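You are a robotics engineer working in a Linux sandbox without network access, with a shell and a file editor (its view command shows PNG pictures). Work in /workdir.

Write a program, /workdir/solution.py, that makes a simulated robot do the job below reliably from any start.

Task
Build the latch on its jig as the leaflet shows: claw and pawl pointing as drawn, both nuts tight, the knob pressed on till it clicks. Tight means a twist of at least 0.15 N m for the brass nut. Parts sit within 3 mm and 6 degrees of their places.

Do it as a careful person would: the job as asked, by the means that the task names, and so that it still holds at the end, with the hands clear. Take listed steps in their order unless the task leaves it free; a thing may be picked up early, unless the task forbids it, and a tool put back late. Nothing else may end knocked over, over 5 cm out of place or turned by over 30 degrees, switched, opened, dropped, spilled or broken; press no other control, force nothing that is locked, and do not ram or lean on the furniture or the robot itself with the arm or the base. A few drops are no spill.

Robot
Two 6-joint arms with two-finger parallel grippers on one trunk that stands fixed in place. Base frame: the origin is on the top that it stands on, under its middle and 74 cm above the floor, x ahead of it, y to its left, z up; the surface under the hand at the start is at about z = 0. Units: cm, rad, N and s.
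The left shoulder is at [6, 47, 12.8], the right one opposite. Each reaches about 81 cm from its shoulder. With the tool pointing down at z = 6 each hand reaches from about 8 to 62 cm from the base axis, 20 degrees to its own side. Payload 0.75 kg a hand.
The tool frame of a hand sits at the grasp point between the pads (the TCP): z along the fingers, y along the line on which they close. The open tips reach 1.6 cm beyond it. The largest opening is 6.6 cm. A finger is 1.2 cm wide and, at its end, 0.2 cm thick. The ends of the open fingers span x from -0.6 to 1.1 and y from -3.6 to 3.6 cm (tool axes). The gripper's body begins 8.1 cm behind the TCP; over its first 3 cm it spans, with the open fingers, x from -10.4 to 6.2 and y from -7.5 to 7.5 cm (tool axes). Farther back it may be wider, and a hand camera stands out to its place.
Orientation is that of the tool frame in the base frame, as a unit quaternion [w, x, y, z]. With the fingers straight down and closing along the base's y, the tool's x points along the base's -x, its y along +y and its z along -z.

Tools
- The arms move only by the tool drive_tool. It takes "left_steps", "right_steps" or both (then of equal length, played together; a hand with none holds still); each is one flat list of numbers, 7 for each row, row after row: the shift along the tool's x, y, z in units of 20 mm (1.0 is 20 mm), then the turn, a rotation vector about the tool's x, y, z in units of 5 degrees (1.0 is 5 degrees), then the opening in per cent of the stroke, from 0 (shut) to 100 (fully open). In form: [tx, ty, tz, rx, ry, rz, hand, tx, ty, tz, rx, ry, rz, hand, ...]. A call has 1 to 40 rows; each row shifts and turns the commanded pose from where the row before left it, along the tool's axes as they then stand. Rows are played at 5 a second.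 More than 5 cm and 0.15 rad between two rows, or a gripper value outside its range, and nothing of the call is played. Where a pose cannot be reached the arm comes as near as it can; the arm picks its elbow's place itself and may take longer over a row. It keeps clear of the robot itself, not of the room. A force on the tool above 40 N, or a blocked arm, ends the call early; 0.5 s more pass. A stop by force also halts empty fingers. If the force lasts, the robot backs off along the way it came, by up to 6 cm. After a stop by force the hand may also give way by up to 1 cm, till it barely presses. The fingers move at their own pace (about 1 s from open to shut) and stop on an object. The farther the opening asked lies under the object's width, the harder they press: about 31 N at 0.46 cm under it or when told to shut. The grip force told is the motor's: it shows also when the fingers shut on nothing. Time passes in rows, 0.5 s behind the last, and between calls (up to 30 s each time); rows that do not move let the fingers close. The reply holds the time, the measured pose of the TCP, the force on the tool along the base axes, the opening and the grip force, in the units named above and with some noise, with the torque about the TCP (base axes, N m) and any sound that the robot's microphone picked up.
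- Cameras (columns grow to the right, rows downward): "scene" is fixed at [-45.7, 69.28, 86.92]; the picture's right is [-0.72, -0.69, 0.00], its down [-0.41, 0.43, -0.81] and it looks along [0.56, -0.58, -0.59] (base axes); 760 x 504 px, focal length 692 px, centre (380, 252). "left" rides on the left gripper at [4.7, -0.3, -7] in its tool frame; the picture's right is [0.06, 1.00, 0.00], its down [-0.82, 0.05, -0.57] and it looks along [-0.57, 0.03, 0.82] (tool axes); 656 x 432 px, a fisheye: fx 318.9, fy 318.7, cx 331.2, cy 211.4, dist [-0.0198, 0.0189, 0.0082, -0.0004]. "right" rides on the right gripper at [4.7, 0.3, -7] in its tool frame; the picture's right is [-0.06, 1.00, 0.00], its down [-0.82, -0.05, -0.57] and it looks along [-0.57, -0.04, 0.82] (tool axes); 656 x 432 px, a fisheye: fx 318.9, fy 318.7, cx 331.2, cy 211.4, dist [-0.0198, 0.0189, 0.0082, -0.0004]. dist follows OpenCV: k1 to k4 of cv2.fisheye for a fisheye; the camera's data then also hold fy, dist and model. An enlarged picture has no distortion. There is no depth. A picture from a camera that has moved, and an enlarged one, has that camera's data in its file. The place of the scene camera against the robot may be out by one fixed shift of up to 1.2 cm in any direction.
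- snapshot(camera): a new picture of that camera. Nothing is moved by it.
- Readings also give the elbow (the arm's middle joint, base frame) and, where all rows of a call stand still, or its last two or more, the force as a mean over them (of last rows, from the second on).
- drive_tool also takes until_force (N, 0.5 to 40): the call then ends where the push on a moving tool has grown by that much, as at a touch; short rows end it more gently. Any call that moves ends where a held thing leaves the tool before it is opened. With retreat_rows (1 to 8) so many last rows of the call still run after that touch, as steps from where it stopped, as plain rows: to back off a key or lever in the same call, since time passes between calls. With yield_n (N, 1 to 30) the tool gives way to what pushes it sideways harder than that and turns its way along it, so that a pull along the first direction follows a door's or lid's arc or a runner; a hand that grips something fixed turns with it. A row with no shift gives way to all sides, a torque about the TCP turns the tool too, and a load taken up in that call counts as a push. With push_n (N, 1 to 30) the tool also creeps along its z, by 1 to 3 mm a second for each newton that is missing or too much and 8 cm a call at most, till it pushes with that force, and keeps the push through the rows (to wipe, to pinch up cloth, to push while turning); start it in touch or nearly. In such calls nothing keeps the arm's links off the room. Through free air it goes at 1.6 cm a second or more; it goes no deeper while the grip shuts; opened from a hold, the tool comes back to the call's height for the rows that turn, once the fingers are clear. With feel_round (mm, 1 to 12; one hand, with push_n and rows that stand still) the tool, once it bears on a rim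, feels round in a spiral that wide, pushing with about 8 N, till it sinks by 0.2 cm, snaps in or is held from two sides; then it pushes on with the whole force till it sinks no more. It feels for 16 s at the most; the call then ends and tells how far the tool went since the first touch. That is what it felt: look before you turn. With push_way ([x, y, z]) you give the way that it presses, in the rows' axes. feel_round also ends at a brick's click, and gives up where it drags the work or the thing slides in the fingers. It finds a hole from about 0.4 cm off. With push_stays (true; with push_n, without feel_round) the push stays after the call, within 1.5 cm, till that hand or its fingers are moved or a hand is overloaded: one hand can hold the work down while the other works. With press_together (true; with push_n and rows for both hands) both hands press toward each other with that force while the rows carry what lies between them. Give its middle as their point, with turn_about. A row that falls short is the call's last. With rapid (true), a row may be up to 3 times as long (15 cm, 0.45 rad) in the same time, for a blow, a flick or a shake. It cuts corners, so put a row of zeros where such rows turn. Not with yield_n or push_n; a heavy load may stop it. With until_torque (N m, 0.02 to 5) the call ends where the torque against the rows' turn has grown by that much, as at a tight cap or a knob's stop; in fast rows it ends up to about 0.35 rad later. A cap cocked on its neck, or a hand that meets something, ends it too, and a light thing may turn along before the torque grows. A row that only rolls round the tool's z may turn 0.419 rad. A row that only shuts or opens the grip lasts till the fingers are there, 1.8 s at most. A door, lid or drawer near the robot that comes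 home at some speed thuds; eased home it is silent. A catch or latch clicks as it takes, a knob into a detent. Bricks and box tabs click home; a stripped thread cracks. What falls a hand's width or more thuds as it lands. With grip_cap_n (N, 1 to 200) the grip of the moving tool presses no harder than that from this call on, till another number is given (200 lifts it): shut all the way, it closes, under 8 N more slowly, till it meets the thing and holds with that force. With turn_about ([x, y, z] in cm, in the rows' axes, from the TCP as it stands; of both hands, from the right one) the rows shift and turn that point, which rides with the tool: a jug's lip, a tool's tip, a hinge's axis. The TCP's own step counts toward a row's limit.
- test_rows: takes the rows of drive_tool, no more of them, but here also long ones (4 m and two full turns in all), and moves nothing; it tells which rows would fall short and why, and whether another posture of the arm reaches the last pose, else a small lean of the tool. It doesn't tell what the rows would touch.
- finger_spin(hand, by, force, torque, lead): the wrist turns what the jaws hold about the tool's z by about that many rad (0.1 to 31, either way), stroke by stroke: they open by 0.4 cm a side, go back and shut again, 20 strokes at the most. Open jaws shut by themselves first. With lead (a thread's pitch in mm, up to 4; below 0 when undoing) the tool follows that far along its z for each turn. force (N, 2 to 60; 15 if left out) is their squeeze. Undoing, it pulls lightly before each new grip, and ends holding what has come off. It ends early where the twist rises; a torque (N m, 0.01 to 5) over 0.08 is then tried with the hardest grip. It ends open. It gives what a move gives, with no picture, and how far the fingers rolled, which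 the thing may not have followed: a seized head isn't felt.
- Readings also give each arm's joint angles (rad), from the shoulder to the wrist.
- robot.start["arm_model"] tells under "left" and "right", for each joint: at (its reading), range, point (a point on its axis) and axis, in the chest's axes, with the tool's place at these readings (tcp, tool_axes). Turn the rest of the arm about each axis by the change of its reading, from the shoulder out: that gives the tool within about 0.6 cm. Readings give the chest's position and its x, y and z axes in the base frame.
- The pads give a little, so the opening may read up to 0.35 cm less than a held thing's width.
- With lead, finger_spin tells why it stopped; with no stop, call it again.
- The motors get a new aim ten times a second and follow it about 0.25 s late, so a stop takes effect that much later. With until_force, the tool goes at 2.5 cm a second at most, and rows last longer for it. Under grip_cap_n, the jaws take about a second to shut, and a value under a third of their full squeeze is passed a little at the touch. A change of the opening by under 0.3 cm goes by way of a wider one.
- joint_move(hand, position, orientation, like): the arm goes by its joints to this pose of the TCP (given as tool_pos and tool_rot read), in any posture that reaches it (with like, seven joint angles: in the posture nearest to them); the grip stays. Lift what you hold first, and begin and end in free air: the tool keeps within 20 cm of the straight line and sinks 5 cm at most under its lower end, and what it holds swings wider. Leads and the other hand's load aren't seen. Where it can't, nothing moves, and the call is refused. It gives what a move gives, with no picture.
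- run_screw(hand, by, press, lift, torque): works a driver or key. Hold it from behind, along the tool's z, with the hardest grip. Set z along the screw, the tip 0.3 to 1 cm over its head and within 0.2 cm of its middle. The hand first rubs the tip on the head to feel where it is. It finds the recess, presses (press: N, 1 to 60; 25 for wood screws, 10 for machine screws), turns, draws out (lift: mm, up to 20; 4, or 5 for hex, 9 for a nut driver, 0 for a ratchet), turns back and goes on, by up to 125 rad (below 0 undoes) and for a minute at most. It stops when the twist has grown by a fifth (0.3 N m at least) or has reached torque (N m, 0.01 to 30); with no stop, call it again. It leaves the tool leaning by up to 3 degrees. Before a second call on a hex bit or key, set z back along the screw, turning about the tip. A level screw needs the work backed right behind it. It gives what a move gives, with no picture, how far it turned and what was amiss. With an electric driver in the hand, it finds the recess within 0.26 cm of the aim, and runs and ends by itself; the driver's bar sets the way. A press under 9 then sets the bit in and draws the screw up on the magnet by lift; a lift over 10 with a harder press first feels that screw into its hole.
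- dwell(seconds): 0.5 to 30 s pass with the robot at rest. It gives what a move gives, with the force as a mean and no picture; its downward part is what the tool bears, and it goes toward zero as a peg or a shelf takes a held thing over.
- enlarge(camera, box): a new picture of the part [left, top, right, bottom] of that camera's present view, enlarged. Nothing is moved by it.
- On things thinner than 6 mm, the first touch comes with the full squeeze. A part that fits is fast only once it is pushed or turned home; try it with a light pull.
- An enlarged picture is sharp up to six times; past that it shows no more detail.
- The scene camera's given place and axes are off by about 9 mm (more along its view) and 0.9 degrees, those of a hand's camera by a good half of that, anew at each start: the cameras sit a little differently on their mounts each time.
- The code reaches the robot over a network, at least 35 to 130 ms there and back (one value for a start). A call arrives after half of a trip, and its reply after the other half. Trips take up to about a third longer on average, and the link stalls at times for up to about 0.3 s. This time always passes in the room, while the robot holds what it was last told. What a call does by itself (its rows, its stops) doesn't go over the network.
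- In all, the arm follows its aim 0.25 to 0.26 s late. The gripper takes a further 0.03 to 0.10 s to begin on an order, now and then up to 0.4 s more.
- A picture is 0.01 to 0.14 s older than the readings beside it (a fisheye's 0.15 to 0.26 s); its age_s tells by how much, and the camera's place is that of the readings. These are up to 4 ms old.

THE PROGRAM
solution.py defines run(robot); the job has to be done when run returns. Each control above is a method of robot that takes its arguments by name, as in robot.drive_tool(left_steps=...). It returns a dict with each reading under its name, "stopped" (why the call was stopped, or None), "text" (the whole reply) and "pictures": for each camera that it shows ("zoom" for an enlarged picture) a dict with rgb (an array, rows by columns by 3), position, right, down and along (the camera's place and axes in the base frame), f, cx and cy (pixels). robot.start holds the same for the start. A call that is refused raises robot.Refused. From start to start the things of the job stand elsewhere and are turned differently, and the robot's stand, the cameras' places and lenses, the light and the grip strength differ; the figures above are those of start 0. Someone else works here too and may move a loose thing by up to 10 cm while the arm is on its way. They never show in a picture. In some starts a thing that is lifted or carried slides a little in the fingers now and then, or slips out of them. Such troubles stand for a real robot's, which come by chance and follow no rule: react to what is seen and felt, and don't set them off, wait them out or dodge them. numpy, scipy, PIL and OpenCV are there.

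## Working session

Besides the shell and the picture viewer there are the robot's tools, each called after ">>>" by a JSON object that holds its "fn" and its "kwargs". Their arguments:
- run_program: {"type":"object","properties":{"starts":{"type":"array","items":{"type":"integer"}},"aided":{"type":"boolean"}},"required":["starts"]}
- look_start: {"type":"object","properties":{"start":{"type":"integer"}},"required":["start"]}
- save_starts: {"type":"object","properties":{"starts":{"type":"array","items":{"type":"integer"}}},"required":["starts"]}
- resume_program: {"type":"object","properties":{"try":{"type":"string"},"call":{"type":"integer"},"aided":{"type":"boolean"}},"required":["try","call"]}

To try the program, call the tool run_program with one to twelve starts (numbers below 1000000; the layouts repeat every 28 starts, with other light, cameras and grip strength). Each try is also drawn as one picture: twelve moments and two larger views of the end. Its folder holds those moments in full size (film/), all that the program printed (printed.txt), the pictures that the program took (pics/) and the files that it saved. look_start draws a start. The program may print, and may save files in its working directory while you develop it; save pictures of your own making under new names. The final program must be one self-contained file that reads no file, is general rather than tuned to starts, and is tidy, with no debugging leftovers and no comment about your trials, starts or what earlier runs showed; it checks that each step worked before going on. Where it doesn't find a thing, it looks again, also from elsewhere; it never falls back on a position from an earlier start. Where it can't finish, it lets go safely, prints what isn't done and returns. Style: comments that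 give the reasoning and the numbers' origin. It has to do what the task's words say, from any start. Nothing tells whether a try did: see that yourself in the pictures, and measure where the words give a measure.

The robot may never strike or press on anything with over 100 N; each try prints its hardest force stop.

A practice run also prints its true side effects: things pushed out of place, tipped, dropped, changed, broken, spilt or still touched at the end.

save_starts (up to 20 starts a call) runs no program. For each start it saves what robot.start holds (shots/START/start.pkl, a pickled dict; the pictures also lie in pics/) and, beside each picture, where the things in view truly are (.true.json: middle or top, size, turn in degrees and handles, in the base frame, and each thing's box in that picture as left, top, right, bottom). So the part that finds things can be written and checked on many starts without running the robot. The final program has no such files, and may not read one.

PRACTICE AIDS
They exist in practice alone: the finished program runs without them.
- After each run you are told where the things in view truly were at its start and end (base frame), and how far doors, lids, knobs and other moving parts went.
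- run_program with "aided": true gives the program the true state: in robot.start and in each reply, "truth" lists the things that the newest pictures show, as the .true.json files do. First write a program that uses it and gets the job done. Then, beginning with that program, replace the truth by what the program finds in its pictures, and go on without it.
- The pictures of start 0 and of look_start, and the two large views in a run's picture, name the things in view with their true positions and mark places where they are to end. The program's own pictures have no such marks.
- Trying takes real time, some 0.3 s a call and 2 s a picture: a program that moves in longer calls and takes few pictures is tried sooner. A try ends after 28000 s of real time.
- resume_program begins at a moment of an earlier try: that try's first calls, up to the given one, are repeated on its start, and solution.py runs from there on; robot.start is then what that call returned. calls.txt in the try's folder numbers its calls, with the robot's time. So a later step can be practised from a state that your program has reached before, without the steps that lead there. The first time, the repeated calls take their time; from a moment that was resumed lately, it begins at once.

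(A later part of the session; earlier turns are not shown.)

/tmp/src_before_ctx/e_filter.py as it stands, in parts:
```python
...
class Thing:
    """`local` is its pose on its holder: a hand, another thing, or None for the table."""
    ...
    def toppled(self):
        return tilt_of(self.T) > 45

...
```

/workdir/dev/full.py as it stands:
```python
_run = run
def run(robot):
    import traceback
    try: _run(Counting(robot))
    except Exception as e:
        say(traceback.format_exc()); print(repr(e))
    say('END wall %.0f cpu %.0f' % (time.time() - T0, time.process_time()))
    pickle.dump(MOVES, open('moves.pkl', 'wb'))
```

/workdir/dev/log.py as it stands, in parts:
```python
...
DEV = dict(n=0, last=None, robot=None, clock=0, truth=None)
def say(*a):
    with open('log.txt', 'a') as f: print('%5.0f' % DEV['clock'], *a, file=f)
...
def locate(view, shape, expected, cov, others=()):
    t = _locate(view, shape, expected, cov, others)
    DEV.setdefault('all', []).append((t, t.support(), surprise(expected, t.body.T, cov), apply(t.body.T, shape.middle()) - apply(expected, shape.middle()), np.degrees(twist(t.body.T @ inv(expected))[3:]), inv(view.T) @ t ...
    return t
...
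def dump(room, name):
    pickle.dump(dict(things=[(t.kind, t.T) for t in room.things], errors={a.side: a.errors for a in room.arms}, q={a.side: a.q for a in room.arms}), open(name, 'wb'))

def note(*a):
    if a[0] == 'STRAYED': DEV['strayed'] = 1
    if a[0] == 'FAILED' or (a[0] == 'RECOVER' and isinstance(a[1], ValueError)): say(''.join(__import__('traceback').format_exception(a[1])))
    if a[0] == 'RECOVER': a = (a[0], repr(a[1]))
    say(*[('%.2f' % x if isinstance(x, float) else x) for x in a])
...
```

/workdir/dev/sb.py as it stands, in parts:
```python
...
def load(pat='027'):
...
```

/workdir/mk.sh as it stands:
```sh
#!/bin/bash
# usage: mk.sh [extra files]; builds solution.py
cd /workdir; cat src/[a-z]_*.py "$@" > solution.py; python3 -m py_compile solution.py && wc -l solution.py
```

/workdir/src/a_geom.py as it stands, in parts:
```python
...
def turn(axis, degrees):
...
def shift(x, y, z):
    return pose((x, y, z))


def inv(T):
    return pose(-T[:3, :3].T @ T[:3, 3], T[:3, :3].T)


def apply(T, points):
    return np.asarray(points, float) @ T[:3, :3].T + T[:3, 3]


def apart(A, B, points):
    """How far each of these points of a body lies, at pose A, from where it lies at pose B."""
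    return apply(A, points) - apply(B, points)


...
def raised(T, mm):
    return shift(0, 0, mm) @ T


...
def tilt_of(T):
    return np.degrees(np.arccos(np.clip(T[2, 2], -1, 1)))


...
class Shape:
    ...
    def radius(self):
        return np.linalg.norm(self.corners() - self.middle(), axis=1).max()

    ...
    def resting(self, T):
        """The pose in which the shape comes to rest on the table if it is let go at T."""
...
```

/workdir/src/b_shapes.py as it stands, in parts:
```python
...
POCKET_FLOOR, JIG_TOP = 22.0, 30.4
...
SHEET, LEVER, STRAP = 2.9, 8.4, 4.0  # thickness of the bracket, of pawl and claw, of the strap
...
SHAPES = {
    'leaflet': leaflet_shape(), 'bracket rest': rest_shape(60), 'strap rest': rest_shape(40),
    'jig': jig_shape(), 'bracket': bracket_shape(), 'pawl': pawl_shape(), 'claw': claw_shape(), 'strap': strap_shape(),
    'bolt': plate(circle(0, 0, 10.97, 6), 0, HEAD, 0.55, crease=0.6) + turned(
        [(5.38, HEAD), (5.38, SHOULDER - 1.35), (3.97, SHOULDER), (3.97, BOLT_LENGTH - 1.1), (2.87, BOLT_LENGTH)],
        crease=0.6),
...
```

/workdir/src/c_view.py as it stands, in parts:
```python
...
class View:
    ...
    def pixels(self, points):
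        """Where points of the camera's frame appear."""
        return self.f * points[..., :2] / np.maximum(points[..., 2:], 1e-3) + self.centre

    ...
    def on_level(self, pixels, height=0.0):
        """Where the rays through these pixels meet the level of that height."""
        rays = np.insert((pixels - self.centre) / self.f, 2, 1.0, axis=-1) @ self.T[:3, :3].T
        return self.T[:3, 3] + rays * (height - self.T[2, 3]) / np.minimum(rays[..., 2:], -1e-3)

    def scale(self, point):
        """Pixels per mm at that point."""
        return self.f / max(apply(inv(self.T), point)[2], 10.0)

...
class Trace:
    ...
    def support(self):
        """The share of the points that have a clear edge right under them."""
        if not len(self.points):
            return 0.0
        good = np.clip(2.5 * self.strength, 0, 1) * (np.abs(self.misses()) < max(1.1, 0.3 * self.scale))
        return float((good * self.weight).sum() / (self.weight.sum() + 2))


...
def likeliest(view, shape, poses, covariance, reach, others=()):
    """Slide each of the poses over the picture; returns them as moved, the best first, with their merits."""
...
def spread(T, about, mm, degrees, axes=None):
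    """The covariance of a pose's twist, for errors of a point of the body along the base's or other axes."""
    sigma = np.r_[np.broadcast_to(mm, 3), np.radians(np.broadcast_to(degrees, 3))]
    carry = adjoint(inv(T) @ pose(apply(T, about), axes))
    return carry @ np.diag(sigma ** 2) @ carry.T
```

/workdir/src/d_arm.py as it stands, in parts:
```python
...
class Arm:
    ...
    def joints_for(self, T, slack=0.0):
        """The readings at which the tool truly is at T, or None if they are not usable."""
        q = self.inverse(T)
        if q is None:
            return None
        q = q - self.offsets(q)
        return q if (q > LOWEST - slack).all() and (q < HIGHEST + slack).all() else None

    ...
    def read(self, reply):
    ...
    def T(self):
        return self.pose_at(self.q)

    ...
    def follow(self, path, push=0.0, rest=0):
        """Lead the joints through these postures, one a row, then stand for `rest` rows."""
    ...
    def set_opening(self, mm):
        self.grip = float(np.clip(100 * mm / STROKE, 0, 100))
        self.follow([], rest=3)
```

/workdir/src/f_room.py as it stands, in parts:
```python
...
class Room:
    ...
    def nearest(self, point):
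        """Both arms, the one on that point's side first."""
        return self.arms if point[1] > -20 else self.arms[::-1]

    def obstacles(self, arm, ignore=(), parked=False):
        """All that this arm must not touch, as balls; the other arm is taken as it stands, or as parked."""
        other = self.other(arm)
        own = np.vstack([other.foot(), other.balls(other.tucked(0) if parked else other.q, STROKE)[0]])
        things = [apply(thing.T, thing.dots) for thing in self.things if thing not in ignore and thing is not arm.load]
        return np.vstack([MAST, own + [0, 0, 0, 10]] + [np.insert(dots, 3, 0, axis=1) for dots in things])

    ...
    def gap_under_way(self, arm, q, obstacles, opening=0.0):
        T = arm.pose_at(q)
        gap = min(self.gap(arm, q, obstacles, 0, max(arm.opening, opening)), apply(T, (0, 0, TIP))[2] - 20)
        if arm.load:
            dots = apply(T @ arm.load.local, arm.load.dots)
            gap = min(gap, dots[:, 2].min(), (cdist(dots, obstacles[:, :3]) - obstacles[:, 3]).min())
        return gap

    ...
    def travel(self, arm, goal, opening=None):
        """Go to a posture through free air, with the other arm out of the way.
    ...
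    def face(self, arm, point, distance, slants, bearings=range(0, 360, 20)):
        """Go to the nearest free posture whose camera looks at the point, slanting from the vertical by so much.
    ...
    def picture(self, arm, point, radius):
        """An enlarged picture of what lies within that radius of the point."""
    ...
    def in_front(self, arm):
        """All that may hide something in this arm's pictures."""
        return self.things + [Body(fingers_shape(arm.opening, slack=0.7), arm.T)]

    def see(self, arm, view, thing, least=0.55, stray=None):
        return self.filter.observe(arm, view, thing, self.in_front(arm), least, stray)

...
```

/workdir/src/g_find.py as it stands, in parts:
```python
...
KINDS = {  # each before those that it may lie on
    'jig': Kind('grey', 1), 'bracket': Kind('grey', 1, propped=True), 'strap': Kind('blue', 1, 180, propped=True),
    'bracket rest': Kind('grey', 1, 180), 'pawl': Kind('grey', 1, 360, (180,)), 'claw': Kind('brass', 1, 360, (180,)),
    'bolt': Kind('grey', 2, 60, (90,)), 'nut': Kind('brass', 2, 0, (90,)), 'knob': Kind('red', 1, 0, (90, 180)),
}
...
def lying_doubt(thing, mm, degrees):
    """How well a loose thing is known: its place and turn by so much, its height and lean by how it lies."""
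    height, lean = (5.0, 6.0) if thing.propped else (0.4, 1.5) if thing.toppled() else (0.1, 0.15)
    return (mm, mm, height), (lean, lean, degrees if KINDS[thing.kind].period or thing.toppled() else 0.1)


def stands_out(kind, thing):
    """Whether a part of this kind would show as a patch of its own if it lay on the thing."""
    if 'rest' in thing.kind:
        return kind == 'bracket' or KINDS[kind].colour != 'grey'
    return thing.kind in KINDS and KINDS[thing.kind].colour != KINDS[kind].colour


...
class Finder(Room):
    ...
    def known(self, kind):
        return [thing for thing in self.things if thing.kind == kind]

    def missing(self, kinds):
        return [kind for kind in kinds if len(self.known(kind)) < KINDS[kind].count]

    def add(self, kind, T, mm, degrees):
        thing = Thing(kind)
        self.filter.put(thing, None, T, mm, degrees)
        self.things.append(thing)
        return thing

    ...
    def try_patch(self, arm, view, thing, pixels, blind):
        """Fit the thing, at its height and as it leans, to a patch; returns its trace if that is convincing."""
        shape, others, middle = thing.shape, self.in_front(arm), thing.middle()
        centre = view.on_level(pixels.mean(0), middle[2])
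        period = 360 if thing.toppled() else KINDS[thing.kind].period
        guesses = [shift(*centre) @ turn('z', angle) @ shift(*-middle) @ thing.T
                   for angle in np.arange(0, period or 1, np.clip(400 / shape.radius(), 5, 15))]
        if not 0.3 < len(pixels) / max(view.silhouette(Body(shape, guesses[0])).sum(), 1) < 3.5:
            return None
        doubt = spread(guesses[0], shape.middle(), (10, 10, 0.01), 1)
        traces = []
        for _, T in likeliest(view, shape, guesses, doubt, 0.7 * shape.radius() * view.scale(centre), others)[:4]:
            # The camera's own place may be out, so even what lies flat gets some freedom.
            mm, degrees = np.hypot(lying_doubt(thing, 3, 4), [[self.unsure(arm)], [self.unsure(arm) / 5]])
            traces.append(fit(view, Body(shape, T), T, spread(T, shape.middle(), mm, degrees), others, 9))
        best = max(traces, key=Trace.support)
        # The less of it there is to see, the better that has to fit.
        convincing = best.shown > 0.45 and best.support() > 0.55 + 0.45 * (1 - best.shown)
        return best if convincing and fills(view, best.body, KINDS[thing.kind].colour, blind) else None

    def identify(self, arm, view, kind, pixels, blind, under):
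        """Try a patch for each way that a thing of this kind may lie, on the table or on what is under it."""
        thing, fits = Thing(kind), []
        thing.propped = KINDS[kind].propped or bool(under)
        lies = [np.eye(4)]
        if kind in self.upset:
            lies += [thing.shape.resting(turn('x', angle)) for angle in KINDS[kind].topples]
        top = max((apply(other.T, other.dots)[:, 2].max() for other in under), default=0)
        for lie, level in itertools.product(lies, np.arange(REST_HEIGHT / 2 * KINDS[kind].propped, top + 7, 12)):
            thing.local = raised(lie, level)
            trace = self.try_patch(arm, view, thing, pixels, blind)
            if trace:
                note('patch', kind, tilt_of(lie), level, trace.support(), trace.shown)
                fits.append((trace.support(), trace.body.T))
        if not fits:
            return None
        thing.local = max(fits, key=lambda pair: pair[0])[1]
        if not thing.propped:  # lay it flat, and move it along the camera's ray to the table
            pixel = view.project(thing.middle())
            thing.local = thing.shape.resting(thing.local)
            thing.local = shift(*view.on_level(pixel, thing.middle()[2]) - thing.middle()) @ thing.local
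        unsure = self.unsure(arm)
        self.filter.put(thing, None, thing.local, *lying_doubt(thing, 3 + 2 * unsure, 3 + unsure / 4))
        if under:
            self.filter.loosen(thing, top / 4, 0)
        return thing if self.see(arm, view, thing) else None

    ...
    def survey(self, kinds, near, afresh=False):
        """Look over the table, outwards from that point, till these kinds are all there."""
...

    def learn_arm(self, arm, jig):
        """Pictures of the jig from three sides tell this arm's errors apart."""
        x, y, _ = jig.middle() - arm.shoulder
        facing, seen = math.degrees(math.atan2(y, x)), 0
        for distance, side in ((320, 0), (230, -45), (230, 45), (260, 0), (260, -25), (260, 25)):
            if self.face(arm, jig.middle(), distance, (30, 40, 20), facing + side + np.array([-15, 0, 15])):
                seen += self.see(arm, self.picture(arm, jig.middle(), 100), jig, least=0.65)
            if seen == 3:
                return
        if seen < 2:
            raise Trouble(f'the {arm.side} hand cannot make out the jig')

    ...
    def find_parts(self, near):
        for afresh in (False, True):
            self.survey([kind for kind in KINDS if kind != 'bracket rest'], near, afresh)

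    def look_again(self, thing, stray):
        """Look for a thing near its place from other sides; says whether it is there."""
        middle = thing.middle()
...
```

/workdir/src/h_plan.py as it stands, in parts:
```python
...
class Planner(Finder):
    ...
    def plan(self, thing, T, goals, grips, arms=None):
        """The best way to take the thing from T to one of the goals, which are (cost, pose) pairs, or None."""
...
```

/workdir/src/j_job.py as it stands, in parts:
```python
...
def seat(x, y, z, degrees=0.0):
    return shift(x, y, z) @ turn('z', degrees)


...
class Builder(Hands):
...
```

```bash
cd /workdir; python3 - <<'E'
def sub(p, a, b):
    s=open(p).read(); assert s.count(a)==1, (p, a, s.count(a)); open(p,'w').write(s.replace(a,b))
p='src/g_find.py'
sub(p, '''def stands_out(kind, thing):''', '''def ways_to_lie(kind):
    return [np.eye(4)] + [SHAPES[kind].resting(turn('x', angle)) for angle in KINDS[kind].topples]


def spun(thing, centre, step):
    """The thing's pose moved to that middle and turned about the vertical in such steps, as far as that shows."""
    period = 360 if thing.toppled() else KINDS[thing.kind].period
    return [shift(*centre) @ turn('z', angle) @ shift(*-thing.middle()) @ thing.T
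            for angle in np.arange(0, period or 1, step)]


def stands_out(kind, thing):''')
sub(p, '''        shape, others, middle = thing.shape, self.in_front(arm), thing.middle()
        centre = view.on_level(pixels.mean(0), middle[2])
        period = 360 if thing.toppled() else KINDS[thing.kind].period
        guesses = [shift(*centre) @ turn('z', angle) @ shift(*-middle) @ thing.T
                   for angle in np.arange(0, period or 1, np.clip(400 / shape.radius(), 5, 15))]
''', '''        shape, others = thing.shape, self.in_front(arm)
        centre = view.on_level(pixels.mean(0), thing.middle()[2])
        guesses = spun(thing, centre, np.clip(400 / shape.radius(), 5, 15))
''')
sub(p, '''        lies = [np.eye(4)]
        if kind in self.upset:
            lies += [thing.shape.resting(turn('x', angle)) for angle in KINDS[kind].topples]
''', '''        lies = ways_to_lie(kind) if kind in self.upset else [np.eye(4)]
''')
sub(p, '''    def learn_arm(self, arm, jig):''', '''    def by_edges(self, arm, view, kind):
        """The best fit of a part anywhere on the jig, going by edges alone."""
        thing, others, guesses = Thing(kind), self.in_front(arm), []
        for lie, x, y in itertools.product(ways_to_lie(kind), (-50, 0, 50), (-25, 25)):
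            thing.local = raised(lie, JIG_TOP + SHEET)
            guesses += spun(thing, apply(self.jig.T, (x, y, thing.middle()[2])), 12)
        traces, middle = [], thing.shape.middle()
        for lie in guesses:
            traces += likeliest(view, thing.shape, [lie], spread(lie, middle, (30, 30, 0.01), 1),
                                30 * view.scale(self.jig.middle()), others)
        traces = sorted(traces, key=lambda pair: -pair[0])
        traces = [(m, T) for m, T in traces
                  if all(np.linalg.norm(apply(T, middle) - twin.middle()) > 12 for twin in self.known(kind))]
        fits = [locate(view, thing.shape, T, spread(T, middle, (3, 3, 10), (12, 12, 6)), others) for _, T in traces[:8]]
        note('EDGES', kind, np.array([[m, f.support(), f.shown, tilt_of(f.body.T), *apply(inv(self.jig.T) @ f.body.T, middle)] for (m, _), f in zip(traces, fits)]))
        return max(fits, key=lambda trace: trace.support() * min(trace.shown + 0.3, 1))

    def search_jig(self, kind):
        """Steel makes no patch of its own on the jig, so a bolt or the pawl has to be looked for there apart."""
        middle = self.jig.middle()
        for arm in self.nearest(middle):
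            if self.missing([kind]) and self.face(arm, middle, 240, (10, 20, 30)):
                view = self.picture(arm, middle, 110)
                self.see(arm, view, self.jig)
                trace = self.by_edges(arm, view, kind)
                if trace.support() > 0.65:
                    thing = self.add(kind, trace.body.T, 8, 8)
                    thing.propped = True
                    if not (self.see(arm, view, thing) and self.look_again(thing, lying_doubt(thing, 4, 8))):
                        self.things.remove(thing)

    def learn_arm(self, arm, jig):''')
sub(p, '''            self.survey([kind for kind in KINDS if kind != 'bracket rest'], near, afresh)
''', '''            self.survey([kind for kind in KINDS if kind != 'bracket rest'], near, afresh)
            for kind in self.missing(self.upset & {'bolt', 'pawl'}):
                self.search_jig(kind)
''')
E
cat > dev/drop2.py <<'E'

# ---- dev: let a bolt or the pawl go low over the jig; stop once it is fitted
import re
START = int((re.findall(r'start(\d+)', os.getcwd()) or [0])[-1])
RNG = np.random.default_rng(START + 11)
WHICH = ['left bolt', 'right bolt', 'pawl'][START % 3]
DROPS = [WHICH]
DEV['limit'] = 1500
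_insert = Builder.insert
def insert(self, step, plan):
    if step.name in DROPS:
        DROPS.remove(step.name)
        arm = plan.arm
        for _ in range(20):
            off = self.jig.T[:3, :3] @ (np.array([RNG.uniform(-45, 45), RNG.uniform(-15, 30), 0]) - step.seat[:3, 3] * (1, 1, 0))
            q = arm.joints_for(shift(*off) @ raised(plan.goal, 45 if step.kind == 'pawl' else 42) @ inv(arm.load.local), slack=0.05)
            if q is not None and self.gap_under_way(arm, q, self.obstacles(arm)) > 2: break
        self.travel(arm, q)
        say('DROP', step.kind, 'from', apply(inv(self.jig.T), arm.load.middle()))
        arm.grip = 60.0
        arm.follow([], rest=3)
        arm.set_opening(0)
    return _insert(self, step, plan)
Builder.insert = insert
_by_edges = Finder.by_edges
def by_edges(self, arm, view, kind):
    with open('edges.pkl', 'ab') as f:
        pickle.dump(dict(kind=kind, rgb=view.rgb, f=view.f, centre=view.centre, viewT=view.T, others=[(getattr(o, 'kind', None), o.T) for o in self.in_front(arm)], opening=arm.opening, truth=DEV['truth'], no=DEV['n']), f)
    return _by_edges(self, arm, view, kind)
Finder.by_edges = by_edges
_checkpoint = checkpoint
def checkpoint(room, name):
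    _checkpoint(room, name)
    if name == WHICH: raise RuntimeError('dev end')
E
./mk.sh dev/log.py dev/full.py dev/drop2.py
```

```text
2455 solution.py
```

>>> {"fn": "run_program", "kwargs": {"starts": [300,301,302,303,304,305,306,307,308,309,310,311], "aided": true}}

```text
start 300: the program ran to its end; ended at 429 s after 191 calls; force stops 0; side effects: none; picture: runs/040_start300/film.png
truly, at the start (base frame, cm): latch bracket middle [16.9, -1.7, 1.8], turned -23.0 degrees; pivot bolt middle [28.9, -24.8, 1.8], turned 164.0 degrees; pivot bolt middle [34.7, 1.9, 1.8], turned -73.0 degrees; forked claw middle [36.3, -13.3, 0.4], turned 131.0 degrees; latch pawl middle [46.7, -42.1, 1.0], turned -134.0 degrees; cover strap middle [33.8, -32.2, 1.4], turned -95.0 degrees; brass nut middle [17.6, -31.8, 0.8], turned 31.0 degrees; brass nut middle [17.1, -17.8, 0.8], turned -101.0 degrees; release knob middle [5.5, -15.4, 1.3], turned 89.0 degrees; strap rest middle [33.8, -32.2, 0.6], turned -95.0 degrees; leaflet middle [51.2, -11.6, 13.3], turned -89.0 degrees
truly, at the end (base frame, cm): latch bracket middle [16.9, -1.7, 1.8], turned -23.0 degrees; pivot bolt middle [28.9, -24.8, 1.8], turned 164.0 degrees; pivot bolt middle [27.6, -8.9, 4.0], turned -90.0 degrees; forked claw middle [18.1, 12.3, 0.4], turned 180.0 degrees; latch pawl middle [46.7, -42.1, 1.0], turned -134.0 degrees; cover strap middle [33.8, -32.2, 1.4], turned -95.0 degrees; brass nut middle [17.6, -31.8, 0.8], turned 31.0 degrees; brass nut middle [17.1, -17.8, 0.8], turned -101.0 degrees; release knob middle [5.5, -15.4, 1.3], turned 89.0 degrees; strap rest middle [33.8, -32.2, 0.6], turned -95.0 degrees; leaflet middle [51.2, -11.6, 13.3], turned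 -89.0 degrees
Not done: dev end. Not fitted: right bolt, bracket, pawl, claw, strap, left nut, right nut, knob.

start 301: the program ran to its end; ended at 421 s after 195 calls; force stops 0; side effects: none; picture: runs/040_start301/film.png
truly, at the start (base frame, cm): latch bracket middle [31.0, 11.3, 1.7], turned -112.0 degrees; pivot bolt middle [48.5, 15.7, 1.8], turned 159.0 degrees; pivot bolt middle [11.7, 0.7, 1.8], turned 119.0 degrees; forked claw middle [36.6, -26.2, 0.4], turned 96.0 degrees; latch pawl middle [19.7, -31.1, 1.0], turned -142.0 degrees; cover strap middle [38.4, -39.6, 1.4], turned -73.0 degrees; brass nut middle [11.5, -13.4, 0.8], turned -66.0 degrees; brass nut middle [27.2, -38.9, 0.8], turned 144.0 degrees; release knob middle [32.2, -36.6, 1.3], turned -33.0 degrees; strap rest middle [38.4, -39.6, 0.6], turned -73.0 degrees; leaflet middle [53.3, -13.9, 13.3], turned -92.0 degrees
truly, at the end (base frame, cm): latch bracket middle [31.0, 11.3, 1.7], turned -112.0 degrees; pivot bolt middle [33.3, -15.7, 4.0], turned -91.0 degrees; pivot bolt middle [32.6, -8.9, 4.0], turned -152.0 degrees; forked claw middle [36.6, -26.2, 0.4], turned 96.0 degrees; latch pawl middle [19.7, -31.1, 1.0], turned -142.0 degrees; cover strap middle [38.4, -39.6, 1.4], turned -73.0 degrees; brass nut middle [11.5, -13.4, 0.8], turned -66.0 degrees; brass nut middle [27.2, -38.9, 0.8], turned 144.0 degrees; release knob middle [32.2, -36.6, 1.3], turned -33.0 degrees; strap rest middle [38.4, -39.6, 0.6], turned -73.0 degrees; leaflet middle [53.3, -13.9, 13.3], turned -92.0 degrees
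Not done: dev end. Not fitted: bracket, pawl, claw, strap, left nut, right nut, knob.

start 302: the program ran to its end; ended at 679 s after 390 calls; force stops 0; side effects: none; picture: runs/040_start302/film.png
truly, at the start (base frame, cm): latch bracket middle [36.6, 23.8, 1.7], turned 35.0 degrees; pivot bolt middle [24.0, 15.1, 1.8], turned -162.0 degrees; pivot bolt middle [45.9, 10.8, 1.8], turned -172.0 degrees; forked claw middle [50.1, -21.6, 0.4], turned -9.0 degrees; latch pawl middle [36.7, -9.9, 1.0], turned -77.0 degrees; cover strap middle [34.4, -23.9, 1.4], turned -62.0 degrees; brass nut middle [22.6, 3.4, 0.8], turned -53.0 degrees; brass nut middle [13.2, -7.4, 0.8], turned -112.0 degrees; release knob middle [49.2, -27.5, 1.3], turned -94.0 degrees; strap rest middle [34.4, -23.9, 0.6], turned -62.0 degrees; bracket rest middle [40.1, 30.1, 0.6], turned -115.0 degrees; leaflet middle [60.3, 5.2, 13.3], turned -86.0 degrees
truly, at the end (base frame, cm): latch bracket middle [38.5, 8.0, 4.1], turned -90.0 degrees; pivot bolt middle [37.6, 11.1, 4.0], turned -150.0 degrees; pivot bolt middle [38.3, 4.3, 4.0], turned 90.0 degrees; forked claw middle [50.1, -21.6, 0.4], turned -9.0 degrees; latch pawl middle [38.9, 10.1, 4.3], turned -90.0 degrees; cover strap middle [34.4, -23.9, 1.4], turned -62.0 degrees; brass nut middle [22.6, 3.4, 0.8], turned -53.0 degrees; brass nut middle [13.2, -7.4, 0.8], turned -112.0 degrees; release knob middle [49.2, -27.5, 1.3], turned -94.0 degrees; bracket rest middle [40.1, 30.1, 0.6], turned -115.0 degrees; strap rest middle [34.4, -23.9, 0.6], turned -62.0 degrees
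Not done: dev end. Not fitted: claw, strap, left nut, right nut, knob.

start 303: the program ran to its end; ended at 430 s after 150 calls; force stops 0; side effects: none; picture: runs/040_start303/film.png
truly, at the start (base frame, cm): latch bracket middle [28.2, 25.9, 2.1], turned -133.0 degrees; pivot bolt middle [21.6, -16.0, 1.8], turned -20.0 degrees; pivot bolt middle [24.9, 6.3, 1.8], turned 50.0 degrees; forked claw middle [39.3, -21.4, 0.4], turned -140.0 degrees; latch pawl middle [28.3, -19.9, 1.0], turned 110.0 degrees; cover strap middle [37.5, -37.3, 1.4], turned -115.0 degrees; brass nut middle [31.7, 7.5, 0.8], turned 142.0 degrees; brass nut middle [27.7, -10.5, 0.8], turned 124.0 degrees; release knob middle [15.4, -22.5, 1.3], turned 10.0 degrees; bracket rest middle [27.2, 22.3, 0.6], turned -118.0 degrees; leaflet middle [56.9, -7.2, 13.3], turned -91.0 degrees; strap rest middle [37.5, -37.3, 0.6], turned -115.0 degrees
truly, at the end (base frame, cm): latch bracket middle [28.2, 25.9, 2.1], turned -133.0 degrees; pivot bolt middle [37.6, -3.9, 4.0], turned -149.0 degrees; pivot bolt middle [24.9, 6.3, 1.8], turned 50.0 degrees; forked claw middle [39.3, -21.4, 0.4], turned -140.0 degrees; latch pawl middle [28.3, -19.9, 1.0], turned 110.0 degrees; cover strap middle [37.5, -37.3, 1.4], turned -115.0 degrees; brass nut middle [31.7, 7.5, 0.8], turned 142.0 degrees; brass nut middle [27.7, -10.5, 0.8], turned 124.0 degrees; release knob middle [15.4, -22.5, 1.3], turned 10.0 degrees; strap rest middle [37.5, -37.3, 0.6], turned -115.0 degrees; bracket rest middle [27.2, 22.3, 0.6], turned -118.0 degrees
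Not done: dev end. Not fitted: right bolt, bracket, pawl, claw, strap, left nut, right nut, knob.

start 304: the program ran to its end; ended at 542 s after 254 calls; force stops 0; side effects: none; picture: runs/040_start304/film.png
truly, at the start (base frame, cm): latch bracket middle [39.3, 26.4, 1.1], turned 70.0 degrees; pivot bolt middle [9.8, 6.4, 1.8], turned -52.0 degrees; pivot bolt middle [23.7, 20.0, 1.8], turned 102.0 degrees; forked claw middle [46.5, 8.9, 0.4], turned 108.0 degrees; latch pawl middle [25.1, -22.5, 1.0], turned -146.0 degrees; cover strap middle [38.7, -12.6, 1.4], turned -67.0 degrees; brass nut middle [23.8, -38.7, 0.8], turned 40.0 degrees; brass nut middle [27.3, 2.7, 0.8], turned -137.0 degrees; release knob middle [8.2, -8.9, 1.3], turned 97.0 degrees; bracket rest middle [43.5, 18.6, 0.6], turned -72.0 degrees; leaflet middle [61.5, 6.7, 13.3], turned -92.0 degrees; strap rest middle [38.7, -12.6, 0.6], turned -67.0 degrees
truly, at the end (base frame, cm): latch bracket middle [39.3, 26.4, 1.1], turned 70.0 degrees; pivot bolt middle [38.3, -0.7, 4.0], turned -152.0 degrees; pivot bolt middle [37.6, 6.1, 4.0], turned -150.0 degrees; forked claw middle [46.5, 8.9, 0.4], turned 108.0 degrees; latch pawl middle [25.1, -22.5, 1.0], turned -146.0 degrees; cover strap middle [38.7, -12.6, 1.4], turned -67.0 degrees; brass nut middle [23.8, -38.7, 0.8], turned 40.0 degrees; brass nut middle [27.3, 2.7, 0.8], turned -137.0 degrees; release knob middle [8.2, -8.9, 1.3], turned 97.0 degrees; bracket rest middle [43.5, 18.6, 0.6], turned -72.0 degrees; strap rest middle [38.7, -12.6, 0.6], turned -67.0 degrees
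Not done: dev end. Not fitted: bracket, pawl, claw, strap, left nut, right nut, knob.

start 305: the program ran to its end; ended at 550 s after 280 calls; force stops 0; side effects: none; picture: runs/040_start305/film.png
truly, at the start (base frame, cm): latch bracket middle [30.0, 19.3, 2.3], turned 139.0 degrees; pivot bolt middle [29.2, 1.3, 1.8], turned -17.0 degrees; pivot bolt middle [41.1, 7.7, 1.8], turned 64.0 degrees; forked claw middle [42.5, -20.8, 0.4], turned -135.0 degrees; latch pawl middle [18.3, -21.9, 1.0], turned -148.0 degrees; cover strap middle [45.1, -36.4, 1.4], turned -74.0 degrees; brass nut middle [47.6, 3.5, 0.8], turned 153.0 degrees; brass nut middle [39.1, -26.8, 0.8], turned 110.0 degrees; release knob middle [51.2, -31.6, 1.3], turned 156.0 degrees; bracket rest middle [28.1, 16.5, 0.6], turned -83.0 degrees; strap rest middle [45.1, -36.4, 0.6], turned -74.0 degrees; leaflet middle [62.4, -7.0, 13.3], turned -90.0 degrees
truly, at the end (base frame, cm): latch bracket middle [38.3, -6.9, 4.1], turned -89.0 degrees; pivot bolt middle [37.6, -3.9, 4.0], turned -90.0 degrees; pivot bolt middle [38.3, -10.7, 4.0], turned 90.0 degrees; forked claw middle [42.6, -20.8, 0.4], turned -137.0 degrees; latch pawl middle [38.9, -4.9, 4.3], turned -89.0 degrees; cover strap middle [45.1, -36.4, 1.4], turned -74.0 degrees; brass nut middle [47.6, 3.5, 0.8], turned 153.0 degrees; brass nut middle [39.1, -26.8, 0.8], turned 110.0 degrees; release knob middle [51.2, -31.6, 1.3], turned 156.0 degrees; strap rest middle [45.1, -36.4, 0.6], turned -74.0 degrees; bracket rest middle [28.1, 16.5, 0.6], turned -83.0 degrees
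Not done: dev end. Not fitted: claw, strap, left nut, right nut, knob.

start 306: the program ran to its end; ended at 442 s after 210 calls; force stops 0; side effects: none; picture: runs/040_start306/film.png
truly, at the start (base frame, cm): latch bracket middle [21.7, 23.3, 1.1], turned 22.0 degrees; pivot bolt middle [38.1, 7.8, 1.8], turned -142.0 degrees; pivot bolt middle [6.3, 18.9, 1.8], turned -36.0 degrees; forked claw middle [26.9, -21.3, 0.4], turned 151.0 degrees; latch pawl middle [24.2, -11.8, 1.0], turned 28.0 degrees; cover strap middle [34.8, -22.0, 1.4], turned -96.0 degrees; brass nut middle [33.0, 19.2, 0.8], turned -44.0 degrees; brass nut middle [8.9, -12.2, 0.8], turned -54.0 degrees; release knob middle [14.3, -8.8, 1.3], turned 23.0 degrees; leaflet middle [51.8, -2.1, 13.3], turned -89.0 degrees; strap rest middle [34.8, -22.0, 0.6], turned -96.0 degrees; bracket rest middle [28.3, 30.4, 0.6], turned -80.0 degrees
truly, at the end (base frame, cm): latch bracket middle [21.7, 23.3, 1.1], turned 22.0 degrees; pivot bolt middle [38.1, 7.8, 1.8], turned -142.0 degrees; pivot bolt middle [27.6, 6.1, 4.0], turned 90.0 degrees; forked claw middle [26.9, -21.3, 0.4], turned 151.0 degrees; latch pawl middle [24.2, -11.8, 1.0], turned 28.0 degrees; cover strap middle [34.8, -22.0, 1.4], turned -96.0 degrees; brass nut middle [33.0, 19.2, 0.8], turned -44.0 degrees; brass nut middle [8.9, -12.2, 0.8], turned -54.0 degrees; release knob middle [14.3, -8.8, 1.3], turned 23.0 degrees; bracket rest middle [28.3, 30.4, 0.6], turned -80.0 degrees; strap rest middle [34.8, -22.0, 0.6], turned -96.0 degrees
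Not done: dev end. Not fitted: right bolt, bracket, pawl, claw, strap, left nut, right nut, knob.

start 307: the program ran to its end; ended at 493 s after 233 calls; force stops 0; side effects: none; picture: runs/040_start307/film.png
truly, at the start (base frame, cm): latch bracket middle [40.2, 9.1, 1.1], turned 158.0 degrees; pivot bolt middle [24.3, -16.3, 1.8], turned -2.0 degrees; pivot bolt middle [32.2, -20.0, 1.8], turned 133.0 degrees; forked claw middle [38.7, -54.3, 0.4], turned -69.0 degrees; latch pawl middle [29.7, -38.0, 1.0], turned -103.0 degrees; cover strap middle [43.1, -31.0, 1.4], turned -83.0 degrees; brass nut middle [22.4, -23.2, 0.8], turned 104.0 degrees; brass nut middle [24.9, -0.1, 0.8], turned 3.0 degrees; release knob middle [45.4, -20.0, 1.3], turned -75.0 degrees; bracket rest middle [38.0, 20.0, 0.6], turned -90.0 degrees; strap rest middle [43.1, -31.0, 0.6], turned -83.0 degrees
truly, at the end (base frame, cm): latch bracket middle [40.2, 9.1, 1.1], turned 158.0 degrees; pivot bolt middle [38.3, -10.7, 4.0], turned -30.0 degrees; pivot bolt middle [37.6, -3.9, 4.0], turned 90.0 degrees; forked claw middle [38.7, -54.3, 0.4], turned -69.0 degrees; latch pawl middle [29.7, -38.0, 1.0], turned -103.0 degrees; cover strap middle [43.1, -31.0, 1.4], turned -83.0 degrees; brass nut middle [22.4, -23.2, 0.8], turned 104.0 degrees; brass nut middle [24.9, -0.1, 0.8], turned 3.0 degrees; release knob middle [45.4, -20.0, 1.3], turned -75.0 degrees; strap rest middle [43.1, -31.0, 0.6], turned -83.0 degrees; bracket rest middle [38.0, 20.0, 0.6], turned -90.0 degrees
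Not done: dev end. Not fitted: bracket, pawl, claw, strap, left nut, right nut, knob.

start 308: the program ran to its end; ended at 752 s after 274 calls; force stops 0; side effects: none; picture: runs/040_start308/film.png
truly, at the start (base frame, cm): latch bracket middle [25.8, 19.0, 1.1], turned 108.0 degrees; pivot bolt middle [5.5, -15.6, 1.8], turned -75.0 degrees; pivot bolt middle [22.3, -0.7, 1.8], turned -101.0 degrees; forked claw middle [45.8, -20.4, 0.4], turned 140.0 degrees; latch pawl middle [55.2, -42.1, 1.0], turned 31.0 degrees; cover strap middle [39.3, -32.3, 1.4], turned -122.0 degrees; brass nut middle [30.5, -19.6, 0.8], turned -53.0 degrees; brass nut middle [11.7, -6.0, 0.8], turned 22.0 degrees; release knob middle [30.5, 6.9, 1.3], turned 43.0 degrees; bracket rest middle [38.0, 20.0, 0.6], turned -90.0 degrees; leaflet middle [61.7, -8.9, 13.3], turned -90.0 degrees; strap rest middle [39.3, -32.3, 0.6], turned -122.0 degrees
truly, at the end (base frame, cm): latch bracket middle [38.3, -7.0, 4.1], turned -89.0 degrees; pivot bolt middle [38.3, -10.7, 4.0], turned 90.0 degrees; pivot bolt middle [37.6, -3.9, 4.0], turned -90.0 degrees; forked claw middle [45.8, -20.4, 0.4], turned 140.0 degrees; latch pawl middle [20.2, -0.1, 1.0], turned 1.0 degrees; cover strap middle [39.3, -32.3, 1.4], turned -122.0 degrees; brass nut middle [30.5, -19.6, 0.8], turned -53.0 degrees; brass nut middle [11.7, -6.0, 0.8], turned 22.0 degrees; release knob middle [30.5, 6.9, 1.3], turned 43.0 degrees; strap rest middle [39.3, -32.3, 0.6], turned -122.0 degrees; bracket rest middle [38.0, 20.0, 0.6], turned -90.0 degrees
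Not done: no grip is free for the pawl. Not fitted: pawl, claw, strap, left nut, right nut, knob.

start 309: the program ran to its end; ended at 370 s after 144 calls; force stops 0; side effects: none; picture: runs/040_start309/film.png
truly, at the start (base frame, cm): latch bracket middle [30.5, 33.9, 1.1], turned -171.0 degrees; pivot bolt middle [41.3, -15.9, 1.8], turned 2.0 degrees; pivot bolt middle [18.9, 1.9, 1.8], turned 74.0 degrees; forked claw middle [45.7, -23.6, 0.4], turned 145.0 degrees; latch pawl middle [29.2, -14.5, 1.0], turned 56.0 degrees; cover strap middle [36.4, -25.1, 1.4], turned -102.0 degrees; brass nut middle [27.7, 11.4, 0.8], turned -60.0 degrees; brass nut middle [20.4, -36.7, 0.8], turned -14.0 degrees; release knob middle [49.2, -30.0, 1.3], turned 106.0 degrees; bracket rest middle [35.0, 25.2, 0.6], turned -64.0 degrees; strap rest middle [36.4, -25.1, 0.6], turned -102.0 degrees; leaflet middle [61.0, -4.9, 13.3], turned -90.0 degrees
truly, at the end (base frame, cm): latch bracket middle [30.5, 33.9, 1.1], turned -171.0 degrees; pivot bolt middle [41.3, -15.9, 1.8], turned 2.0 degrees; pivot bolt middle [37.6, 1.1, 4.0], turned -90.0 degrees; forked claw middle [45.7, -23.6, 0.4], turned 145.0 degrees; latch pawl middle [29.2, -14.5, 1.0], turned 56.0 degrees; cover strap middle [36.4, -25.1, 1.4], turned -102.0 degrees; brass nut middle [27.7, 11.4, 0.8], turned -60.0 degrees; release knob middle [49.2, -30.0, 1.3], turned 106.0 degrees; bracket rest middle [35.0, 25.2, 0.6], turned -64.0 degrees; strap rest middle [36.4, -25.1, 0.6], turned -102.0 degrees
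Not done: dev end. Not fitted: right bolt, bracket, pawl, claw, strap, left nut, right nut, knob.

start 310: the program ran to its end; ended at 709 s after 385 calls; force stops 0; side effects: none; picture: runs/040_start310/film.png
truly, at the start (base frame, cm): latch bracket middle [36.8, 29.7, 1.7], turned -7.0 degrees; pivot bolt middle [20.4, 12.3, 1.8], turned -38.0 degrees; pivot bolt middle [15.1, 15.7, 1.8], turned 108.0 degrees; forked claw middle [25.1, 4.3, 0.4], turned -99.0 degrees; latch pawl middle [29.8, -16.9, 1.0], turned -9.0 degrees; cover strap middle [44.4, -23.2, 1.4], turned -91.0 degrees; brass nut middle [44.9, -4.4, 0.8], turned 179.0 degrees; brass nut middle [37.0, -5.8, 0.8], turned 167.0 degrees; release knob middle [38.2, -11.8, 1.3], turned -146.0 degrees; bracket rest middle [35.2, 21.2, 0.6], turned -73.0 degrees; strap rest middle [44.4, -23.2, 0.6], turned -91.0 degrees; leaflet middle [59.6, 6.8, 13.3], turned -90.0 degrees
truly, at the end (base frame, cm): latch bracket middle [36.8, 29.7, 1.7], turned -7.0 degrees; pivot bolt middle [38.3, 4.3, 4.0], turned -91.0 degrees; pivot bolt middle [37.6, 11.1, 4.0], turned -147.0 degrees; forked claw middle [25.1, 4.3, 0.4], turned -99.0 degrees; latch pawl middle [29.8, -16.9, 1.0], turned -9.0 degrees; cover strap middle [44.4, -23.2, 1.4], turned -91.0 degrees; brass nut middle [44.9, -4.4, 0.8], turned 179.0 degrees; brass nut middle [37.0, -5.8, 0.8], turned 167.0 degrees; release knob middle [38.2, -11.8, 1.3], turned -146.0 degrees; bracket rest middle [35.2, 21.2, 0.6], turned -73.0 degrees; strap rest middle [44.4, -23.2, 0.6], turned -91.0 degrees
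Not done: dev end. Not fitted: bracket, pawl, claw, strap, left nut, right nut, knob.

start 311: the program ran to its end; ended at 560 s after 282 calls; force stops 0; side effects: none; picture: runs/040_start311/film.png
truly, at the start (base frame, cm): latch bracket middle [15.6, 1.7, 1.4], turned -52.0 degrees; pivot bolt middle [20.7, -26.0, 1.8], turned -74.0 degrees; pivot bolt middle [42.1, -22.7, 1.8], turned -16.0 degrees; forked claw middle [16.6, -36.9, 0.4], turned -96.0 degrees; latch pawl middle [27.7, -34.6, 1.0], turned 99.0 degrees; cover strap middle [38.9, -31.7, 1.4], turned -73.0 degrees; brass nut middle [31.9, 9.6, 0.8], turned 32.0 degrees; brass nut middle [47.9, -36.0, 0.8], turned -68.0 degrees; release knob middle [26.9, -26.7, 1.3], turned -166.0 degrees; strap rest middle [38.9, -31.7, 0.6], turned -73.0 degrees; leaflet middle [57.1, -9.4, 13.3], turned -88.0 degrees
truly, at the end (base frame, cm): latch bracket middle [33.5, -12.0, 4.1], turned -90.0 degrees; pivot bolt middle [32.6, -8.9, 4.0], turned 151.0 degrees; pivot bolt middle [33.3, -15.7, 4.0], turned 30.0 degrees; forked claw middle [16.6, -36.9, 0.4], turned -96.0 degrees; latch pawl middle [33.9, -9.9, 4.3], turned -89.0 degrees; cover strap middle [38.9, -31.7, 1.4], turned -73.0 degrees; brass nut middle [31.9, 9.6, 0.8], turned 32.0 degrees; brass nut middle [47.9, -36.0, 0.8], turned -68.0 degrees; release knob middle [26.9, -26.7, 1.3], turned -166.0 degrees; strap rest middle [38.9, -31.7, 0.6], turned -73.0 degrees; leaflet middle [57.1, -9.4, 13.3], turned -88.0 degrees
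Not done: dev end. Not fitted: claw, strap, left nut, right nut, knob.
```

```bash
cd /workdir; for s in 300 301 302 303 304 305 306 307 308 309 310 311; do echo == $s; grep -A8 "EDGES" runs/040_start$s/log.txt | grep -v "^ *[0-9]* *v[0-9]" | head -9 | cut -c1-150;  grep  "DROP\|RECOVER\|RELAY" runs/040_start$s/log.txt | head -8 | cut -c1-160; done
```

```text
== 300
  148 RELAY claw right 5.68 0.25 [178.5 107.6   0. ] 0.02 0.00
  252 DROP bolt from [-29.     7.99  80.45]
  256 RECOVER Missing('the bolt is lost from sight')
  296 RECOVER Trouble('the fingers did not close well on the bolt')
== 301
  339 EDGES bolt [[  0.45   0.86   0.84   0.55   6.17   5.61  46.87]
 [  0.45   0.85   0.88   0.72   6.29   5.63  46.8 ]
 [  0.42   0.84   0.85   0.39   6.21   5.63  46.58]
 [  0.42   0.86   0.84   0.26   6.29   5.44  46.95]
 [  0.41   0.83   1.     0.57   6.44   4.91  49.32]
 [  0.41   0.77   0.92  12.75 -31.55  -5.43  46.44]
 [  0.41   0.84   1.     0.41   6.36   5.13  48.37]
 [  0.4    0.64   1.   102.01 -18.13 -37.8   33.97]]
  209 DROP bolt from [ 5.41  3.27 82.38]
  212 RECOVER Missing('the bolt is lost from sight')
== 302
  569 EDGES pawl [[  0.62   0.87   1.     4.73  14.17   8.36  46.13]
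 [  0.54   0.87   1.     4.63  14.19   8.33  46.2 ]
 [  0.48   0.59   0.6  158.31  15.23  10.88  28.94]
 [  0.43   0.6    1.   175.65   5.37 -16.44  37.41]
 [  0.42   0.88   1.     4.16  14.04   8.42  45.83]
 [  0.41   0.63   1.   171.43  12.19  11.31  47.17]
 [  0.39   0.58   0.91 168.42 -41.9  -16.77  30.11]
 [  0.38   0.52   0.97 165.71 -37.54 -20.25  39.98]]
  319 RELAY pawl right 0.97 0.00 [127.03  15.98   0.  ] 0.01 0.00
  422 DROP pawl from [18.53 21.32 86.58]
  426 RECOVER Missing('the pawl is lost from sight')
== 303
  318 EDGES bolt [[  0.43   0.81   0.9    0.93  39.94  20.25  47.25]
 [  0.4    0.73   1.     1.03  39.41  19.64  49.11]
 [  0.4    0.8    1.     0.95  39.86  20.13  47.61]
 [  0.39   0.54   1.     2.81  -8.16 -37.16  46.39]
 [  0.38   0.65   1.     1.87  39.74  19.75  49.13]
 [  0.37   0.58   1.   101.96  14.44 -35.79  28.59]
 [  0.37   0.69   1.     0.79  39.04  19.27  50.14]
 [  0.36   0.57   1.     4.71  -8.13 -37.52  49.07]]
  148 DROP bolt from [40.66 17.25 81.54]
  152 RECOVER Missing('the bolt is lost from sight')
== 304
  393 EDGES bolt [[  0.41   0.83   0.85   0.83  25.26  30.25  46.57]
 [  0.41   0.83   0.85   0.82  25.23  30.53  45.77]
 [  0.4    0.82   0.85   0.92  25.24  30.47  46.01]
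 [  0.39   0.81   1.     0.88  25.31  29.66  48.4 ]
 [  0.39   0.56   1.    10.06   0.34 -34.41  58.13]
 [  0.38   0.6    1.   104.42 -17.54 -36.32  29.13]
 [  0.37   0.77   0.87   4.39 -33.29  -3.68  43.55]
 [  0.37   0.76   0.83   3.5  -32.81  -3.72  43.75]]
  244 DROP bolt from [25.93 27.99 82.06]
  247 RECOVER Missing('the bolt is lost from sight')
== 305
  429 DROP pawl from [54.31  0.41 88.03]
  432 RECOVER Missing('the pawl is lost from sight')
== 306
  302 EDGES bolt [[  0.42   0.86   0.91   0.6   41.01  -4.75  47.09]
 [  0.42   0.85   1.     0.29  40.78  -5.08  48.12]
 [  0.4    0.57   1.     1.46  -6.13 -39.    45.82]
 [  0.38   0.66   1.     3.    -5.77 -37.95  47.91]
 [  0.38   0.78   1.     0.99  40.14  -5.5   51.38]
 [  0.38   0.8    1.     0.87  40.37  -5.45  50.62]
 [  0.38   0.63   1.    13.73  -9.78 -38.04  48.  ]
 [  0.38   0.69   1.    99.55 -20.98 -37.4   31.4 ]]
  121 RECOVER Missing('the bolt is lost from sight')
  172 DROP bolt from [40.47 -6.29 81.31]
  175 RECOVER Missing('the bolt is lost from sight')
== 307
  397 EDGES bolt [[  0.5    0.9    0.9    0.45  42.57  18.36  43.23]
 [  0.49   0.86   0.91   0.19  42.41  18.51  44.58]
 [  0.48   0.88   0.9    0.19  42.29  18.73  46.3 ]
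 [  0.43   0.76   0.9    0.52  42.21  18.82  47.74]
 [  0.43   0.73   0.89   1.96  41.85  19.09  45.85]
 [  0.39   0.61   1.   102.38 -16.42 -29.2   37.79]
 [  0.38   0.82   0.8    0.71 -32.88  -3.18  42.83]
 [  0.37   0.82   0.78   0.28 -33.45  -3.46  41.83]]
  226 DROP bolt from [42.16 18.86 80.33]
  230 RECOVER Missing('the bolt is lost from sight')
== 308
  392 RECOVER Trouble('no grip is free for the pawl')
  423 RECOVER Trouble('no grip is free for the pawl')
  423 RELAY pawl right 4.93 0.00 [195.8 -13.4   0. ] 0.04 0.00
  524 RECOVER Trouble('no grip is free for the pawl')
  552 RECOVER Trouble('no grip is free for the pawl')
  583 RECOVER Trouble('no grip is free for the pawl')
  614 RECOVER Trouble('no grip is free for the pawl')
  646 RECOVER Trouble('no grip is free for the pawl')
== 309
  288 EDGES bolt [[  0.41   0.89   1.     0.62  30.38  14.81  49.72]
 [  0.41   0.89   0.91   1.52  30.37  14.83  48.36]
 [  0.38   0.87   0.87   0.22  30.76  14.64  47.45]
 [  0.37   0.89   1.     0.72  30.31  14.86  50.21]
 [  0.37   0.9    1.     0.59  30.34  14.82  49.94]
 [  0.36   0.81   0.89   0.64  30.66  14.63  48.31]
 [  0.35   0.85   0.88   0.16  30.78  14.61  47.35]
 [  0.35   0.67   0.97  89.64 -19.76 -29.78  34.43]]
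  146 DROP bolt from [29.03 15.72 81.49]
  150 RECOVER Missing('the bolt is lost from sight')
== 310
  602 EDGES bolt [[  0.52   0.87   0.84   0.81  14.13  27.27  45.72]
 [  0.49   0.85   1.     0.52  14.02  26.37  48.24]
 [  0.46   0.8    0.94   2.1  -33.56  -4.35  46.82]
 [  0.45   0.82   0.85   0.5   14.05  26.4   48.02]
 [  0.44   0.62   1.     3.7   -5.39 -37.85  44.19]
 [  0.41   0.83   0.93   2.14 -33.03  -4.41  47.97]
 [  0.4    0.67   1.     7.13  -6.34 -36.64  56.58]
 [  0.39   0.7    1.    98.94 -20.54 -36.71  28.6 ]]
  296 RECOVER Trouble('the left bolt does not go in')
  439 DROP bolt from [14.32 26.45 79.02]
  442 RECOVER Missing('the bolt is lost from sight')
  649 RECOVER Trouble('the fingers did not close well on the bolt')
== 311
  467 EDGES pawl [[  0.65   0.91   1.     1.77  -7.79  18.18  45.32]
 [  0.5    0.65   1.   172.39 -11.85  21.47  39.77]
 [  0.49   0.65   1.   168.14  -8.91  19.8   49.34]
 [  0.41   0.9    1.     2.16  -7.76  18.21  45.12]
 [  0.39   0.9    1.     3.21  -7.69  18.    45.99]
 [  0.36   0.63   0.9  171.7  -32.58   4.06  32.26]
 [  0.35   0.63   0.97 178.43  -9.5   -7.11  32.36]
 [  0.35   0.58   0.98 163.11 -38.36 -19.07  38.75]]
  332 DROP pawl from [-6.28 18.73 89.9 ]
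  334 RECOVER Missing('the pawl is lost from sight')
```

```bash
cd /workdir; awk '/DROP/{f=1} f' runs/040_start308/log.txt | cut -c1-200 | head -120
```

```text
(no output)
```

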